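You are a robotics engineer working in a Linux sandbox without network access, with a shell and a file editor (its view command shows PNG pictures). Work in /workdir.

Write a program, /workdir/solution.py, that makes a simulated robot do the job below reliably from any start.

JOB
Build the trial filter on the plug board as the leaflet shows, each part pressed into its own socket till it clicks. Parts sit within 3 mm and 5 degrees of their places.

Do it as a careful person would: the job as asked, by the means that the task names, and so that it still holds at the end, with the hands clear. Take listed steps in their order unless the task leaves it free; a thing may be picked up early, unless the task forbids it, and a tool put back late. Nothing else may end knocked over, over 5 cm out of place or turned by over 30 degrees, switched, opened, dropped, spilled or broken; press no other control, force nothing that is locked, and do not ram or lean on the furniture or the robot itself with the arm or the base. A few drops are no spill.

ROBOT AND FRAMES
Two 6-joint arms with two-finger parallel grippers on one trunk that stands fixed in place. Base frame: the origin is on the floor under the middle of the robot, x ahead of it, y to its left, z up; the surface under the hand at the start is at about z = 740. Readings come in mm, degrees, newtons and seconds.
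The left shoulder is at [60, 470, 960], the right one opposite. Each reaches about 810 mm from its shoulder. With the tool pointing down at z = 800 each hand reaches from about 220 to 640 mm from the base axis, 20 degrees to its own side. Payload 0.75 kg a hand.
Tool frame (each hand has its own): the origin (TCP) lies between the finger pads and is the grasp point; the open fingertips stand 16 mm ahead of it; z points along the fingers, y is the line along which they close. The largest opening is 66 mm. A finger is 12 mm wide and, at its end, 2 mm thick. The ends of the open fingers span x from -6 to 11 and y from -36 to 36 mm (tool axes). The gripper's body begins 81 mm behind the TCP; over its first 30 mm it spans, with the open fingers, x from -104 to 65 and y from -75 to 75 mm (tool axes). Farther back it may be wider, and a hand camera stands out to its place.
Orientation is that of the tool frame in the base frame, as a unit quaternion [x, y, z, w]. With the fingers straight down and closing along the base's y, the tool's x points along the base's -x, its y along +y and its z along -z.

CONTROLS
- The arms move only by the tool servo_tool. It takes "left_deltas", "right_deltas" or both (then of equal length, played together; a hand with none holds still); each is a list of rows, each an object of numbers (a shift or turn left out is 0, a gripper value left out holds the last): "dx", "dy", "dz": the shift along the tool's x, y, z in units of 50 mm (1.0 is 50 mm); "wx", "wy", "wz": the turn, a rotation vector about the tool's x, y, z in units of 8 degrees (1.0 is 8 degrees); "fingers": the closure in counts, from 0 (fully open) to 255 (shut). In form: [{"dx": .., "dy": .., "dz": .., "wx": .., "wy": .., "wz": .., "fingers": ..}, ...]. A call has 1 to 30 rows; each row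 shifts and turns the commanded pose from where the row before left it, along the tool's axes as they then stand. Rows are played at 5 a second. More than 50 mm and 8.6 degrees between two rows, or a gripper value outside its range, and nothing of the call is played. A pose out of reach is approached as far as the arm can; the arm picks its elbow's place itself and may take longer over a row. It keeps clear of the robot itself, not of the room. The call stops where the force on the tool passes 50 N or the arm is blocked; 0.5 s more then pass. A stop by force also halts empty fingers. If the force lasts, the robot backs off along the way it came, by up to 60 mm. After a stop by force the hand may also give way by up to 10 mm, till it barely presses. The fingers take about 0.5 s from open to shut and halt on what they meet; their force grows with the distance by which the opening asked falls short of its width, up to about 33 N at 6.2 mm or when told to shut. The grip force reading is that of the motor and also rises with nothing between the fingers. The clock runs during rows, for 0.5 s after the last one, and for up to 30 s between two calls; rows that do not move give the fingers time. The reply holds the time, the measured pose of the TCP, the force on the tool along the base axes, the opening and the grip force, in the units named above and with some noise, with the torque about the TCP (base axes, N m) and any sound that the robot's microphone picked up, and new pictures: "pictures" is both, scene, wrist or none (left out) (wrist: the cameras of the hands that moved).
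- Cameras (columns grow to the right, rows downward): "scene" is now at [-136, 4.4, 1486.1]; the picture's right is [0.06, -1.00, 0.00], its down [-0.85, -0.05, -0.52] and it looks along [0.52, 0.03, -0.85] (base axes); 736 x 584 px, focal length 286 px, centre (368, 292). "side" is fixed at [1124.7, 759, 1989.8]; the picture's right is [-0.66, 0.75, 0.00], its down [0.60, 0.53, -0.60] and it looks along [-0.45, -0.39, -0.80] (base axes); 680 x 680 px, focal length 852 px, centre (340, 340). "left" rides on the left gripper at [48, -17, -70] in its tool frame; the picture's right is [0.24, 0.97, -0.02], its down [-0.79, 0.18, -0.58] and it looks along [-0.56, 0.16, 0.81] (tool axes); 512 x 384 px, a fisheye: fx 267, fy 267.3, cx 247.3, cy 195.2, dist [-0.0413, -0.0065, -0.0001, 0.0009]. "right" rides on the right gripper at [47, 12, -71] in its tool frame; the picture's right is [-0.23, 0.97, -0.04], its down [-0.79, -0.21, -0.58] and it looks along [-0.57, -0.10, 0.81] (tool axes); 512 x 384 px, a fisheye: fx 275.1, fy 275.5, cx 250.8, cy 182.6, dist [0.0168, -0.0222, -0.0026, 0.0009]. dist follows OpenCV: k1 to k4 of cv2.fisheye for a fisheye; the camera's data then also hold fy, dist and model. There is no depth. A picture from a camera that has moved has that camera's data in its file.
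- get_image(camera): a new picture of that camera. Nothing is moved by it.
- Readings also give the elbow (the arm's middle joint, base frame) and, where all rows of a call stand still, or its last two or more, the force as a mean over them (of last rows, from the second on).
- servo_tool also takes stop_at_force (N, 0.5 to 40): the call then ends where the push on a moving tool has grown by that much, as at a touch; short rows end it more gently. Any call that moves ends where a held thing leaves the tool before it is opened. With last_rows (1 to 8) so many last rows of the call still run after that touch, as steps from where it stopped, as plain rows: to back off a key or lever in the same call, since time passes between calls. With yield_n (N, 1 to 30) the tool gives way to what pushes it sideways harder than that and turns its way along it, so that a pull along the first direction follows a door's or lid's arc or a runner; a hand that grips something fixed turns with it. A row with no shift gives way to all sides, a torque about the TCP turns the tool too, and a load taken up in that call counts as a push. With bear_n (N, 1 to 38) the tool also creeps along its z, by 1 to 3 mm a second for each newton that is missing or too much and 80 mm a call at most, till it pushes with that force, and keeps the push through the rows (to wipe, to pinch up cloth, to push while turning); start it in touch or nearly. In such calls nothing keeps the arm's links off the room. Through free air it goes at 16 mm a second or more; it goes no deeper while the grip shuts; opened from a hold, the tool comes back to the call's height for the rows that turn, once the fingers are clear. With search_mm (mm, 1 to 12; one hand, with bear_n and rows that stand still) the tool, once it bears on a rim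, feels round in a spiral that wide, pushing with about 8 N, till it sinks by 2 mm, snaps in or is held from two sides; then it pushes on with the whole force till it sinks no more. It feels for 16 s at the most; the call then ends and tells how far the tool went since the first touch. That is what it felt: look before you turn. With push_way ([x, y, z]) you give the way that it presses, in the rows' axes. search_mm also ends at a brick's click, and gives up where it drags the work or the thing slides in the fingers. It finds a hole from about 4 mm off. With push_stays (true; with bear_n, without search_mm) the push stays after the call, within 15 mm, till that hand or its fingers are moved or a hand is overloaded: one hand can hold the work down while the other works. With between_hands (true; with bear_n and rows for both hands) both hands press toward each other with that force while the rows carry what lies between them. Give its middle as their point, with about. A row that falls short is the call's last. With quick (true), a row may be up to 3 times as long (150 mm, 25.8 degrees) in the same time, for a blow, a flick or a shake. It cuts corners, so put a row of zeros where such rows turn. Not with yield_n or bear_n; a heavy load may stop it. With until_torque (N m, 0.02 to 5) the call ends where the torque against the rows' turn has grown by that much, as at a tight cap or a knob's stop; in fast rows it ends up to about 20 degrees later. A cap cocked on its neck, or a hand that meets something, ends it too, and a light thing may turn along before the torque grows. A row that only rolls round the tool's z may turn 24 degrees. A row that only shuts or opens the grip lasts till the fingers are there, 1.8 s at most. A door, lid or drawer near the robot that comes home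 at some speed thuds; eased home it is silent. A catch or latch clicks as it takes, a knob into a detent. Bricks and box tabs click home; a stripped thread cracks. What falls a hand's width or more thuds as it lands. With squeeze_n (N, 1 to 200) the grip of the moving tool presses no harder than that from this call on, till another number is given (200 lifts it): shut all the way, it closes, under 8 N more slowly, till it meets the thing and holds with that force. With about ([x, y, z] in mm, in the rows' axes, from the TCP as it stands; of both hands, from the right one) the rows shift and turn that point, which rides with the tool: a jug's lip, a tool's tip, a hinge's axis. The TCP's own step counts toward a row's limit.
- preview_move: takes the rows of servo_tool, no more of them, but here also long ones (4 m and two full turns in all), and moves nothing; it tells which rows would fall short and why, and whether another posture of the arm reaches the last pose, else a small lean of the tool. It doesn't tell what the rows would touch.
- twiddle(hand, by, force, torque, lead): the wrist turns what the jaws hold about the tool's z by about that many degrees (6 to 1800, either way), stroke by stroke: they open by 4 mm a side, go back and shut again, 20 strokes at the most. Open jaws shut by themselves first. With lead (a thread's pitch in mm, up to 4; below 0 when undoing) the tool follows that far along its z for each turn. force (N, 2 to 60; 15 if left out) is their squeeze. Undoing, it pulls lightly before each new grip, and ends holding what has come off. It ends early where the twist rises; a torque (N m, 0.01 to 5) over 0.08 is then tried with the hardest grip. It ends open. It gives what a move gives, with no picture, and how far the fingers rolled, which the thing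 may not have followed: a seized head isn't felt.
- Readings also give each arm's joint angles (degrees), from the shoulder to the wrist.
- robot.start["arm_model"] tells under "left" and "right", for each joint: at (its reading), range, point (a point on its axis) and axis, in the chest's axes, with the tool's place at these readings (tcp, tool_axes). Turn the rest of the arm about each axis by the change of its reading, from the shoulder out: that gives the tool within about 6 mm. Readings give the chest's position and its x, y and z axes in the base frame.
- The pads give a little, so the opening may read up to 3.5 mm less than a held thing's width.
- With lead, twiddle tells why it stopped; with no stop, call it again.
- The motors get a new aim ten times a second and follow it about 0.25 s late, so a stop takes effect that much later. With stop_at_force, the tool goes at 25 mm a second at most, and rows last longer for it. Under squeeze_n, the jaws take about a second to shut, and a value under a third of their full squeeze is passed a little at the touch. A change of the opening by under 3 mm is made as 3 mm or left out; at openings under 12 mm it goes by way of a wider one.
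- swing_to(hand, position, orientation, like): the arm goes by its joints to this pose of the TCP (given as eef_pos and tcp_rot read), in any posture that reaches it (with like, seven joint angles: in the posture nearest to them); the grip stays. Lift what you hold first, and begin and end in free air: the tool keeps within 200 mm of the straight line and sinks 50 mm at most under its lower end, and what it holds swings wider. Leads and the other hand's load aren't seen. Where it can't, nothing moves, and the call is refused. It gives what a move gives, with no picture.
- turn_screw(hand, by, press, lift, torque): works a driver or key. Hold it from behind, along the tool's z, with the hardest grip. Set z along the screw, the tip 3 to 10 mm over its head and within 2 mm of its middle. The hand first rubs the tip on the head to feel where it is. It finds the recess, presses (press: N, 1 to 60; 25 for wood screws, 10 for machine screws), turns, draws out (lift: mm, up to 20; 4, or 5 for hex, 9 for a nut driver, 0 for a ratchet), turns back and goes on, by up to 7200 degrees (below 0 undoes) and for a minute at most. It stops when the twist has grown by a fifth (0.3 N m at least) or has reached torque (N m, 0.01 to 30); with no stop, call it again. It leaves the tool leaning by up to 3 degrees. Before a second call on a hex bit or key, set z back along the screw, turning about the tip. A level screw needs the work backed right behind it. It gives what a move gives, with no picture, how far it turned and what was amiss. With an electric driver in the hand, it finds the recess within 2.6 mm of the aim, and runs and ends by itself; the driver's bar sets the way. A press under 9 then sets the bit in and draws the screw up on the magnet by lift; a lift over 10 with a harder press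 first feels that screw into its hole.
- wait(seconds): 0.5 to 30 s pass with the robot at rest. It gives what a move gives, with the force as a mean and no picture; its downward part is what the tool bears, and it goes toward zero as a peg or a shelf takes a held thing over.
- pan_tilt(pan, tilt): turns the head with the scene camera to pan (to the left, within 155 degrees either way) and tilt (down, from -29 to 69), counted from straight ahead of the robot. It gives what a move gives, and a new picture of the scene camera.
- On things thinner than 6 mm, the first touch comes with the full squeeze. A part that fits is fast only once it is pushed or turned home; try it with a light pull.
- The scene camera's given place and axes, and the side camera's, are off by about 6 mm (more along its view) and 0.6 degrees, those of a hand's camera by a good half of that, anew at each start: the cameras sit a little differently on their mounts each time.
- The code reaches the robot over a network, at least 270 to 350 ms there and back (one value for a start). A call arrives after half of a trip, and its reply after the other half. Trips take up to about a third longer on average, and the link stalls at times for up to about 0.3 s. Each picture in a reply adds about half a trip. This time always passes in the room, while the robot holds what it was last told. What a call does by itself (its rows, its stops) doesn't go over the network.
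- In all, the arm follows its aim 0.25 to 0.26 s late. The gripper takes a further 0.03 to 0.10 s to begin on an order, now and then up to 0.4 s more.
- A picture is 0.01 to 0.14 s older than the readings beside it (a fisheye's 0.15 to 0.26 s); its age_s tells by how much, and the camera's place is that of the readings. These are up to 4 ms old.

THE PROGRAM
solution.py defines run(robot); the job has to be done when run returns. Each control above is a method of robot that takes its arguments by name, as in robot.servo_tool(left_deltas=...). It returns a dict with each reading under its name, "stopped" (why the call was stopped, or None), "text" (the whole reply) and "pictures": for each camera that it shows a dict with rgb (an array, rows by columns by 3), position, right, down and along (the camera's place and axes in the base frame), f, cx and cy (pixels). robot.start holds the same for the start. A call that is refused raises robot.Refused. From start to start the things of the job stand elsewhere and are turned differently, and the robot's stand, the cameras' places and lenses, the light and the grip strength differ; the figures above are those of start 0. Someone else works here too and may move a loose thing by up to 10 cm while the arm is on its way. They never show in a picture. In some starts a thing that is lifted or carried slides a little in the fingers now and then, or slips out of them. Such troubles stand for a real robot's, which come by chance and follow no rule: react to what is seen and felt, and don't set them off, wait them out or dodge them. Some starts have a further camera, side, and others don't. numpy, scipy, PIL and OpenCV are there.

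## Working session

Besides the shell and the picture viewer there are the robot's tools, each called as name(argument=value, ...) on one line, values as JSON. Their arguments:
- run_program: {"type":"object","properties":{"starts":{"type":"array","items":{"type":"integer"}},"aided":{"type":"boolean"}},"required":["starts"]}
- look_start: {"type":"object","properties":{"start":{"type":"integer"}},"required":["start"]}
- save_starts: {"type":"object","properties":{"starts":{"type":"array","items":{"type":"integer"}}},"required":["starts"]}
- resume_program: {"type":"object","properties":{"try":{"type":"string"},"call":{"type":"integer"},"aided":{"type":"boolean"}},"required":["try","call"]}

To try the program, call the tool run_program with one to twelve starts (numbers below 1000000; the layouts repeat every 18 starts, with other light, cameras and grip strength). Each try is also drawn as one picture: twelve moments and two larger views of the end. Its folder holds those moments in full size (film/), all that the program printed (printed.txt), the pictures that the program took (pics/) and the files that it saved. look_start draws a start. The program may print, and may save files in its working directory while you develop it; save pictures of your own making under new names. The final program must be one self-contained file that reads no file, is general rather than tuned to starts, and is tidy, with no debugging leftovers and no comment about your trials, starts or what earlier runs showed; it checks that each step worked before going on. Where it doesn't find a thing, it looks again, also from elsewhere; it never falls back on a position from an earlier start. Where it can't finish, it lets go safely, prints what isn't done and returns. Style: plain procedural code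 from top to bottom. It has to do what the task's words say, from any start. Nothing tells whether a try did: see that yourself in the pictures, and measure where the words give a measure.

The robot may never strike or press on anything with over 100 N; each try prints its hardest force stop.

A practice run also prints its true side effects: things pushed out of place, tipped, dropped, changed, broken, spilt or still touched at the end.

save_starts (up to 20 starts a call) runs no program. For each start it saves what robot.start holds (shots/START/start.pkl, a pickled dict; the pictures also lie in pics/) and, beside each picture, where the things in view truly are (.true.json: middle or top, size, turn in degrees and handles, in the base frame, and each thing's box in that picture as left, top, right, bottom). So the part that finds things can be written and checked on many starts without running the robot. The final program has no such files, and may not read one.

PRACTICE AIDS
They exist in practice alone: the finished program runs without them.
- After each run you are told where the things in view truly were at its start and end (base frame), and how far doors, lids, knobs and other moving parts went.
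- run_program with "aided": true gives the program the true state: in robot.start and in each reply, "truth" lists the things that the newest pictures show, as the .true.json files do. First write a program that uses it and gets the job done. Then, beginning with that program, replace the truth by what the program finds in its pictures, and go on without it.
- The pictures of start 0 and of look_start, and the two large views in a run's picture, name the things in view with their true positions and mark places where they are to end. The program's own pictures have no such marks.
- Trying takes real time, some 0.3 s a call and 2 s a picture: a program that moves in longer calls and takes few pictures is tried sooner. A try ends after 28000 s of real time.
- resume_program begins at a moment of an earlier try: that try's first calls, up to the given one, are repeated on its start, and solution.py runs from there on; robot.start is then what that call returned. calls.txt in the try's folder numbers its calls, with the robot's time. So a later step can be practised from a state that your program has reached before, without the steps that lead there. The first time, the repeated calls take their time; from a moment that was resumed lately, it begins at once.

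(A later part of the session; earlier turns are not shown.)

```bash
cd /workdir; cat mk.sh; wc src/*.py; cat src/a_geom.py src/b_kin.py src/c_board.py
```

```text
#!/bin/bash
# usage: mk.sh [experiment files]  -> dev build of solution.py
cd /workdir; cat src/*.py "$@" dev/wrap.py > solution.py; python3 -m py_compile solution.py
  156   702  5717 src/a_geom.py
  121   754  5837 src/b_kin.py
  184  1296  9155 src/c_board.py
   87   525  3765 src/d_parts.py
  482  3421 25653 src/e_see.py
  183  1081  8941 src/f_move.py
  286  2041 14891 src/g_plan.py
  122   833  6654 src/h_look.py
  228  1460 11257 src/i_hands.py
  109   538  4611 src/j_job.py
 1958 12651 96481 total
from types import SimpleNamespace

import cv2
import numpy as np
from scipy import ndimage
from scipy.optimize import linear_sum_assignment, minimize
from scipy.spatial.transform import Rotation

HANDS = ("left", "right")
X, Y, Z = np.eye(3)


# ---------------------------------------------------------------- poses (4 x 4, mm)

def first_of(items):
    return items[0]


def unit(v):
    v = np.asarray(v, float)
    return v / np.maximum(np.linalg.norm(v, axis=-1, keepdims=True), 1e-12)


def rotation(vector):
    return cv2.Rodrigues(np.asarray(vector, float))[0]


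def turn(axis, degrees):
    return rotation(np.radians(degrees) * np.asarray(axis, float))


def rotation_vector(matrix):
    return Rotation.from_matrix(matrix[:3, :3]).as_rotvec()


def pose(axes=None, place=(0, 0, 0)):
    result = np.eye(4)
    if axes is not None:
        result[:3, :3] = axes
    result[:3, 3] = place
    return result


def inverse(frame):
    return pose(frame[:3, :3].T, -frame[:3, :3].T @ frame[:3, 3])


def apply(frame, points):
    return np.asarray(points, float) @ frame[:3, :3].T + frame[:3, 3]


def shifted(frames, shift):
    return pose(place=shift) @ frames


def apart(a, b):
    """Distance (mm) and angle (degrees) between two poses."""
    cosine = (np.sum(a[:3, :3] * b[:3, :3]) - 1) / 2
    return np.linalg.norm(a[:3, 3] - b[:3, 3]), np.degrees(np.arccos(np.clip(cosine, -1, 1)))


def between(a, b, share):
    step = rotation_vector(a[:3, :3].T @ b[:3, :3])
    return pose(a[:3, :3] @ rotation(share * step), a[:3, 3] + share * (b[:3, 3] - a[:3, 3]))


def nudged(frame, step):
    """The pose shifted by step[:3] and turned about its own origin by step[3:] (radians)."""
    return pose(rotation(step[3:]) @ frame[:3, :3], frame[:3, 3] + step[:3])


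# ---------------------------------------------------------------- cameras

def camera_pose(picture):
    axes = np.array([picture["right"], picture["down"], picture["along"]], float).T
    left, _, right = np.linalg.svd(axes)
    return pose(left @ right, picture["position"])


def lens_curve(picture, angle):
    k = picture["dist"]
    square = angle * angle
    return angle * (1 + square * (k[0] + square * (k[1] + square * (k[2] + square * k[3]))))


def project(picture, points):
    """Pixels of points that are given in the camera's frame."""
    points = np.asarray(points, float)
    if picture.get("model") == "fisheye":
        radius = np.maximum(np.hypot(points[..., 0], points[..., 1]), 1e-9)
        scale = lens_curve(picture, np.minimum(np.arctan2(radius, points[..., 2]), 1.45)) / radius
    else:
        scale = 1 / np.maximum(points[..., 2], 1e-3)
    return np.stack([picture["cx"] + picture["f"] * scale * points[..., 0],
                     picture["cy"] + picture.get("fy", picture["f"]) * scale * points[..., 1]], -1)


def rays(picture, pixels):
    """Unit lines of sight of pixels, in the camera's frame."""
    pixels = np.asarray(pixels, float)
    u = (pixels[..., 0] - picture["cx"]) / picture["f"]
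    v = (pixels[..., 1] - picture["cy"]) / picture.get("fy", picture["f"])
    if picture.get("model") != "fisheye":
        return unit(np.stack([u, v, np.ones_like(u)], -1))
    radius = np.maximum(np.hypot(u, v), 1e-9)
    angles = np.linspace(0, 1.45, 600)
    angle = np.interp(radius, np.maximum.accumulate(lens_curve(picture, angles)), angles)
    return np.stack([u / radius * np.sin(angle), v / radius * np.sin(angle), np.cos(angle)], -1)


def on_level(picture, camera, pixels, height):
    """Where the pixels' lines of sight meet a level plane."""
    ways = rays(picture, pixels) @ camera[:3, :3].T
    return camera[:3, 3] + ways * ((height - camera[2, 3]) / np.minimum(ways[..., 2:], -1e-3))


def sample(image, pixels, outside=0):
    """The image's values at any array of pixels."""
    flat = np.asarray(pixels, np.float32).reshape(-1, 2)
    count = len(flat)
    flat = np.concatenate([flat, np.zeros((-count % 512 or 512, 2), np.float32)]).reshape(-1, 512, 2)
    values = cv2.remap(image, flat, None, cv2.INTER_LINEAR, borderValue=(outside,) * 4)
    return values.reshape((-1,) + image.shape[2:])[:count].reshape(np.shape(pixels)[:-1] + image.shape[2:])


def in_view(picture, pixels, margin=4):
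    height, width = picture["rgb"].shape[:2]
    u, v = pixels[..., 0], pixels[..., 1]
    inside = (u > margin) & (u < width - 1 - margin) & (v > margin) & (v < height - 1 - margin)
    if picture.get("model") == "fisheye":
        inside &= np.hypot(u - picture["cx"], v - picture["cy"]) < 0.5 * width - margin
    return inside


def fit_pose(misses, start, prior, weight, spread, rounds=4):
    """The pose near a prior that makes misses(pose) small, outliers aside; and its information matrix."""
    frame = start
    steps = np.diag([0.05] * 3 + [0.0005] * 3)
    for _ in range(rounds):
        miss = misses(frame)
        slope = np.array([(misses(nudged(frame, step)) - miss) / step.sum() for step in steps]).T
        trust = 1 / (1 + (miss / (2 * spread)) ** 2) ** 2 / spread ** 2
        known = slope.T @ (slope * trust[:, None])
        frame = nudged(frame, -np.linalg.solve(known + weight, slope.T @ (miss * trust) + weight @ offset(frame, prior)))
    return frame, known


def offset(frame, reference):
    """The step that nudges the reference onto the pose."""
    return np.r_[frame[:3, 3] - reference[:3, 3], cv2.Rodrigues(frame[:3, :3] @ reference[:3, :3].T)[0].ravel()]


def doubt(millimetres, degrees, axes=np.eye(3)):
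    """The information matrix of a pose that is this uncertain along and about these axes."""
    both = np.kron(np.eye(2), axes)
    return both @ np.diag(1 / np.r_[np.ones(3) * millimetres, np.ones(3) * np.radians(degrees)] ** 2) @ both.T


# ---------------------------------------------------------------- the arms' geometry

UPPER_ARM = np.array([59.55, 0, 300.0])
FOREARM = 300.0
HAND_LENGTH = 199.7
STIFFNESS = 1000 * np.array([150, 200, 330, 58, 140, 14])  # N mm per radian
# By how many degrees each joint trails its aim: per N m of weight, by friction, and by friction per N m.
DRAG = np.array([[0, 0.15, 0], [0.1, 0.45, 0.06], [0.1, 0.35, 0.03], [0.1, 0.1, 0], [0.1, 0.2, 0], [0, 0.25, 0]])
DRAG_DOUBT = np.array([[0, 0.1, 0], [0.15, 0.25, 0.05], [0.15, 0.2, 0.04], [0.3, 0.1, 0], [0.5, 0.15, 0], [0, 0.15, 0]])


def roll(angle):
    c, s = np.cos(angle), np.sin(angle)
    return np.array([[c, -s, 0], [s, c, 0], [0, 0, 1]])


def pitch(angle):
    c, s = np.cos(angle), np.sin(angle)
    return np.array([[c, 0, s], [0, 1, 0], [-s, 0, c]])


def chain(arm, joints):
    """The tool's pose, and a point and the axis of each joint, at these angles (radians)."""
    side, shoulder = arm.side, arm.shoulder
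    waist = roll(side * joints[0])
    elbow = shoulder + waist @ pitch(joints[1]) @ UPPER_ARM
    forearm = waist @ pitch(joints[1] + joints[2]) @ roll(side * joints[3])
    wrist = elbow + FOREARM * forearm[:, 2]
    hand = forearm @ pitch(joints[4]) @ roll(side * joints[5])
    points = np.array([shoulder, shoulder, elbow, wrist, wrist, wrist])
    axes = np.array([side * Z, waist[:, 1], waist[:, 1], side * forearm[:, 2], forearm[:, 1], side * hand[:, 2]])
    return pose(hand, wrist + HAND_LENGTH * hand[:, 2]), points, axes


def forward(arm, joints):
    return chain(arm, joints)[0]


def backward(arm, tools):
    """Joint angles for one pose of the tool or many, with the elbow up and the wrist bent downward."""
    wrist = tools[..., :3, 3] - HAND_LENGTH * tools[..., :3, 2] - arm.shoulder
    x, y, z = wrist.reshape(-1, 3).T
    upper, crook = np.linalg.norm(UPPER_ARM), np.arctan2(UPPER_ARM[0], UPPER_ARM[2])
    span = np.clip(np.sqrt(x * x + y * y + z * z), 20, upper + FOREARM - 1e-6)
    heading = np.arctan2(y, x)
    lean = (np.arctan2(np.hypot(x, y), z) - crook
            - np.arccos((upper ** 2 + span ** 2 - FOREARM ** 2) / (2 * upper * span)))
    bend = crook + np.arccos((span ** 2 - upper ** 2 - FOREARM ** 2) / (2 * upper * FOREARM))
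    forearm = Rotation.from_euler("ZY", np.c_[heading, lean + bend]).as_matrix()
    rest = forearm.transpose(0, 2, 1) @ tools[..., :3, :3].reshape(-1, 3, 3)
    twist, spin = np.arctan2(rest[:, 1, 2], rest[:, 0, 2]), np.arctan2(rest[:, 2, 1], -rest[:, 2, 0])
    nod = np.arccos(np.clip(rest[:, 2, 2], -1, 1))
    joints = np.c_[arm.side * heading, lean, bend, arm.side * twist, nod, arm.side * spin]
    return joints.reshape(tools.shape[:-2] + (6,))


def read_tool(reply, name):
    return pose(Rotation.from_quat(reply[name + "_tcp_rot"]).as_matrix(), reply[name + "_eef_pos"])


def new_arm(start, name):
    """An arm: base maps its readings to the board's frame, zero holds its joints' offsets."""
    model = start["arm_model"][name]
    shoulder = np.array(start["chest position"]) + np.array(model["point"][1]) @ np.array(start["chest axes"])
    arm = SimpleNamespace(name=name, side=np.sign(model["axis"][0][2]), shoulder=shoulder,
                          base=np.eye(4), zero=np.zeros(6), views=[], gap=start[name + "_finger_gap"],
                          lens=start["pictures"][name], part=None, dropped=False, adrift=True, ways=np.zeros(6),
                          drag=DRAG.copy(), drag_scatter=np.array([np.diag(row ** 2) for row in DRAG_DOUBT]))
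    tool = read_tool(start, name)
    arm.joints = arm.aim = backward(arm, tool)
    arm.mount = arm.stated_mount = inverse(tool) @ camera_pose(arm.lens)
    arm.stated_base = arm.base
    return arm


def tool_at(arm, joints=None):
    """The tool's true pose in the board's frame, at these readings or the latest ones."""
    return arm.base @ forward(arm, (arm.joints if joints is None else joints) + arm.zero)


def joints_for(arm, tool):
    return backward(arm, inverse(arm.base) @ tool) - arm.zero


def levers(points, axes, place):
    """How a frame at a place shifts and turns for turns about these axes (6 x n)."""
    return np.hstack([np.cross(axes, place - points), axes]).T


def joint_levers(arm, joints, place):
    _, points, axes = chain(arm, joints + arm.zero)
    return levers(apply(arm.base, points), axes @ arm.base[:3, :3].T, place)


def calibrate(arm, rounds):
    """Fits the arm's base, its joints' offsets and its camera's mount to all its views of the board."""
    prior = 1 / np.r_[15, 15, 15, np.radians([0.4, 0.4, 3]),
                      np.radians([0.01, 0.5, 0.5, 2.5, 2.5, 4]), 3, 3, 3, np.radians([0.4, 0.4, 0.4])] ** 2
    for _ in range(rounds):
        hub = pose(place=arm.shoulder)
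        known = np.diag(prior)
        pull = -prior * np.r_[offset(arm.base @ hub, arm.stated_base @ hub), arm.zero,
                              offset(arm.mount, arm.stated_mount)]
        for joints, seen, scatter in arm.views:
            tool = tool_at(arm, joints)
            camera = tool @ arm.mount
            by_joints = joint_levers(arm, joints, camera[:3, 3])
            slope = np.hstack([np.eye(6, 3), levers(apply(arm.base, arm.shoulder), np.eye(3), camera[:3, 3]),
                               by_joints, np.kron(np.eye(2), tool[:3, :3])])
            weight = np.linalg.inv(scatter + by_joints @ by_joints.T * np.radians(0.035) ** 2)
            miss = offset(seen, camera)
            if len(arm.views) > 7:
                weight = weight / (1 + miss @ weight @ miss / 30)
            known += slope.T @ weight @ slope
            pull += slope.T @ weight @ miss
        step = np.linalg.solve(known, pull)
        arm.base = nudged(arm.base @ hub, step[:6]) @ inverse(hub)
        arm.zero = arm.zero + step[6:12]
        arm.mount = nudged(arm.mount, step[12:])


# ---------------------------------------------------------------- the plug board

# Board frame: x to the reader's right, y away from the reader, z up from the printed face.
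BOARD_BOX = (-225.0, 225.0, -137.0, 97.0)
ROUGH_BOARD_HEIGHT = 767.0  # in the base frame; only for the first look, the hands' cameras then measure it
# The leaflet's step, the part, and the socket's x, y and turn.
SOCKETS = [
    (2, "fuse", -180, 66, 0), (2, "large choke", -60, 66, 0),
    (2, "small choke", 60, 66, 0), (2, "line link", 180, 66, 0),
    (2, "neutral link", -180, -66, 0), (2, "large choke", -60, -66, 0),
    (2, "small choke", 60, -66, 0), (2, "neutral link", 180, -66, 0),
    (3, "earth link", -180, -112, 0), (3, "ferrite", -60, -112, 0),
    (3, "earth link", 60, -112, 0), (3, "earth link", 180, -112, 0),
    (3, "varistor", -144, 0, 90), (3, "resistor", -96, 0, 90),
    (3, "film capacitor", -24, 0, 90), (3, "film capacitor", 96, 0, 90),
    (3, "4.7 nF capacitor", 24, 22, 90), (3, "4.7 nF capacitor", 24, -22, 90),
    (3, "1 nF capacitor", 144, 22, 90), (3, "1 nF capacitor", 144, -22, 90),
]
SEATS = [pose(turn(Z, angle), (x, y, 0)) for _, _, x, y, angle in SOCKETS]
PIN_OFFSET = 9.5
PAD_HALF = 14.5
HOLES = np.concatenate([apply(seat, [(-PIN_OFFSET, 0, 0), (PIN_OFFSET, 0, 0)]) for seat in SEATS])
# The printed wires, from end to end.
WIRES = np.array(
    [(x + 17, y, x + 103, y) for x in (-180, -60, 60) for y in (66, -66, -112)]
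    + [(x, y, x + 8, y) for x in (-205, 197) for y in (66, -66, -112)]
    + [(x, a, x, b) for x in (-144, -96, -24, 96) for a, b in ((17, 63), (-63, -26))]
    + [(x, a, x, b) for x in (24, 144) for a, b in ((48, 63), (-63, -48))]
    + [(x, -109, x, -2) for x in (2, 120)] + [(x, 0.26, x + 17, 0.26) for x in (4, 123)]) + (0.26, -0.26, 0.26, -0.26)


def in_holes(frame):
    """Whether a part in this pose stands with both its pins in holes."""
    pins = apply(frame, [(-PIN_OFFSET, 0, 0), (PIN_OFFSET, 0, 0)])
    return frame[2, 2] > 0.9 and np.linalg.norm((pins[:, None] - HOLES)[..., :2], axis=2).min(1).max() < 4


def board_print():
    """The board's print in shades of grey, a pixel to a millimetre, with the origin in the middle."""
    image = np.full((1600, 2400), 0.45, np.float32)

    def pixel(x, y):
        return int(1200 + 4 * x), int(800 + 4 * y)

    cv2.rectangle(image, pixel(*BOARD_BOX[::2]), pixel(*BOARD_BOX[1::2]), 1.0, -1)
    for wire in WIRES:
        cv2.line(image, pixel(*wire[:2]), pixel(*wire[2:]), 0.3, 7)
    for x, y, _ in (seat[:3, 3] for seat in SEATS):
        cv2.rectangle(image, pixel(x - PAD_HALF, y - PAD_HALF), pixel(x + PAD_HALF, y + PAD_HALF), 0.75, -1)
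    for x, y, _ in HOLES:
        cv2.circle(image, pixel(x, y), 12, 0.2, -1)
    return cv2.resize(image, None, fx=0.25, fy=0.25, interpolation=cv2.INTER_AREA)


BOARD_PRINT = board_print()


def level_grid(box, step, height=0.0):
    """Points of a level grid; rows run along y and columns along x."""
    x, y = np.meshgrid(np.arange(box[0], box[1], step), np.arange(box[2], box[3], step))
    return np.stack([x, y, np.full(x.shape, height)], -1)


def band_pass(image, fine, coarse):
    return cv2.GaussianBlur(image, (0, 0), fine) - cv2.GaussianBlur(image, (0, 0), coarse)


def shade(picture):
    return np.log(picture["rgb"].astype(np.float32).mean(2) + 25)


def find_board(picture, height):
    """The board's rough pose in the base frame from a far picture, and how well it matches."""
    step = 3.0
    grid = level_grid((0, 950, -750, 750), step, height)
    view = sample(shade(picture), project(picture, apply(inverse(camera_pose(picture)), grid)), 4.0)
    view = np.clip(band_pass(view, 0.7, 6), -0.15, 0.15)
    patch = level_grid((-270, 271, -270, 271), step)
    soft = cv2.GaussianBlur(BOARD_PRINT, (0, 0), 1.5)
    best = (-1, None)
    for angle in np.arange(-180, 180, 1.5):
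        local = patch @ turn(Z, angle)
        wanted = np.clip(band_pass(np.log(sample(soft, local[..., :2] + (300, 200), 0.45)), 0.7, 6), -0.15, 0.15)
        _, score, _, (column, row) = cv2.minMaxLoc(cv2.matchTemplate(view, wanted, cv2.TM_CCORR))
        score /= np.sum(wanted ** 2)
        if score > best[0]:
            best = (score, pose(turn(Z, angle), grid[row + len(patch) // 2, column + len(patch) // 2]))
    return best[1], best[0]


def board_stripes():
    """Dark stripes of the print: their middles, the ways across them, and their widths."""
    stripes = []
    for wire in WIRES:
        a, b = np.r_[wire[:2], 0], np.r_[wire[2:], 0]
        for middle in np.linspace(a, b, int(np.linalg.norm(b - a) / 9) + 3)[1:-1]:
            stripes.append([*middle, *np.cross(unit(b - a), Z), 1.8])
    for hole in HOLES:
        stripes += [[*hole, *unit(way), 4.0] for way in (X, Y, X + Y, X - Y)]
    for seat in SEATS:
        stripes.append([*seat[:3, 3], *seat[:3, 1], 2 * PAD_HALF])
        stripes += [[*apply(seat, (0, y, 0)), *seat[:3, 0], 2 * PAD_HALF] for y in (-11, 11)]
    stripes = np.array(stripes)
    return stripes[:, :3], stripes[:, 3:6], stripes[:, 6]


STRIPES = board_stripes()


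def match_stripes(picture, grey, camera, reach):
    """Finds the stripes within reach (pixels) of where this camera pose expects them."""
    middle, across, width = STRIPES
    view = inverse(camera)
    pixel = project(picture, apply(view, middle))
    lengthwise = unit(project(picture, apply(view, middle + np.cross(across, Z))) - pixel)
    normal = lengthwise[:, ::-1] * (1, -1)
    scale = np.abs(np.sum((project(picture, apply(view, middle + across)) - pixel) * normal, 1))
    keep = in_view(picture, pixel, 6) & (scale > 0.3)
    middle, across, width, normal, scale, lengthwise = (
        values[keep] for values in (middle, across, width, normal, scale, lengthwise))
    shifts = np.arange(-reach, reach + 0.1, 0.5)
    half = np.maximum(width * scale / 2, 1.3)

    def profile(extra):
        lengths = (shifts + extra[:, None]) / scale[:, None]
        pixels = project(picture, apply(view, middle[:, None] + lengths[..., None] * across[:, None]))
        return sum(sample(grey, pixels + k * lengthwise[:, None], 3.0) for k in (-1, 0, 1)) / 3

    falling = profile(-half - 1.3) - profile(-half + 1.3)
    rising = profile(half + 1.3) - profile(half - 1.3)
    strength = np.sqrt(np.maximum(falling, 0) * np.maximum(rising, 0))
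    shift, peak, index = peaks(strength, shifts)
    rows = np.arange(len(index))
    even = np.abs(falling - rising)[rows, index] < 0.7 * peak
    found = (peak > 0.05) & even & (np.abs(shift) < reach - 0.4)
    seen = project(picture, apply(view, middle + (shift / scale)[:, None] * across))
    return middle[found], seen[found], normal[found]


def peaks(curves, shifts):
    """Where each row peaks, between the samples; its height; and the nearest sample."""
    index = np.clip(curves.argmax(1), 1, len(shifts) - 2)
    a, b, c = (curves[np.arange(len(index)), index + k] for k in (-1, 0, 1))
    fine = np.clip(0.5 * (c - a) / np.maximum(2 * b - a - c, 1e-9), -1, 1)
    return shifts[index] + fine * (shifts[1] - shifts[0]), b, index


def rough_cameras(picture, grey, camera):
    """Camera poses round the given one under which the board's print matches best."""
    step, reach = 2.0, 22
    soft = cv2.GaussianBlur(BOARD_PRINT, (0, 0), 1)
    wanted = np.log(sample(soft, level_grid((-240, 240, -152, 112), step)[..., :2] + (300, 200)))
    wanted = np.clip(band_pass(wanted, 1.2, 5), -0.12, 0.12)
    grid = level_grid(np.array([-240, 240, -152, 112]) + step * reach * np.array([-1, 1, -1, 1]), step)
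    found = []
    for rise in (-16, 0, 16):
        for lean in [np.zeros(3)] + [sign * axis for axis in (X, Y, Z, X + Y, X - Y) for sign in (1, -1)]:
            trial = nudged(camera, np.r_[0, 0, rise, np.radians(3) * lean])
            pixels = project(picture, apply(inverse(trial), grid))
            view = np.clip(band_pass(sample(grey, pixels), 1.2, 5), -0.12, 0.12)
            view *= cv2.erode(in_view(picture, pixels).astype(np.uint8), np.ones((15, 15)))
            _, score, _, corner = cv2.minMaxLoc(cv2.matchTemplate(view, wanted, cv2.TM_CCORR))
            found.append((score, shifted(trial, np.r_[step * (reach - np.array(corner)), 0])))
    return [trial for _, trial in sorted(found, key=lambda item: -item[0])[:4]]


def camera_over_board(picture, guess, rough=False):
    """The camera's pose in the board's frame, its information matrix and the count of matches."""
    grey = shade(picture)
    best = (guess, np.zeros((6, 6)), 0)
    for camera in rough_cameras(picture, grey, guess) if rough else [guess]:
        for reach, spread in ((12, 3), (8, 1.5), (5, 0.8), (3, 0.4), (3, 0.25)):
            points, seen, normal = match_stripes(picture, grey, camera, reach)

            def misses(trial):
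                return np.sum((project(picture, apply(inverse(trial), points)) - seen) * normal, 1)

            camera, known = fit_pose(misses, camera, guess, doubt(15, 3) if rough else doubt(3, 0.8), spread)
        count = np.sum(np.abs(misses(camera)) < 0.45)
        if count > max(best[2], 24 if rough else 17, 0.62 * len(points)):
            best = (camera, known, count)
    return best
```

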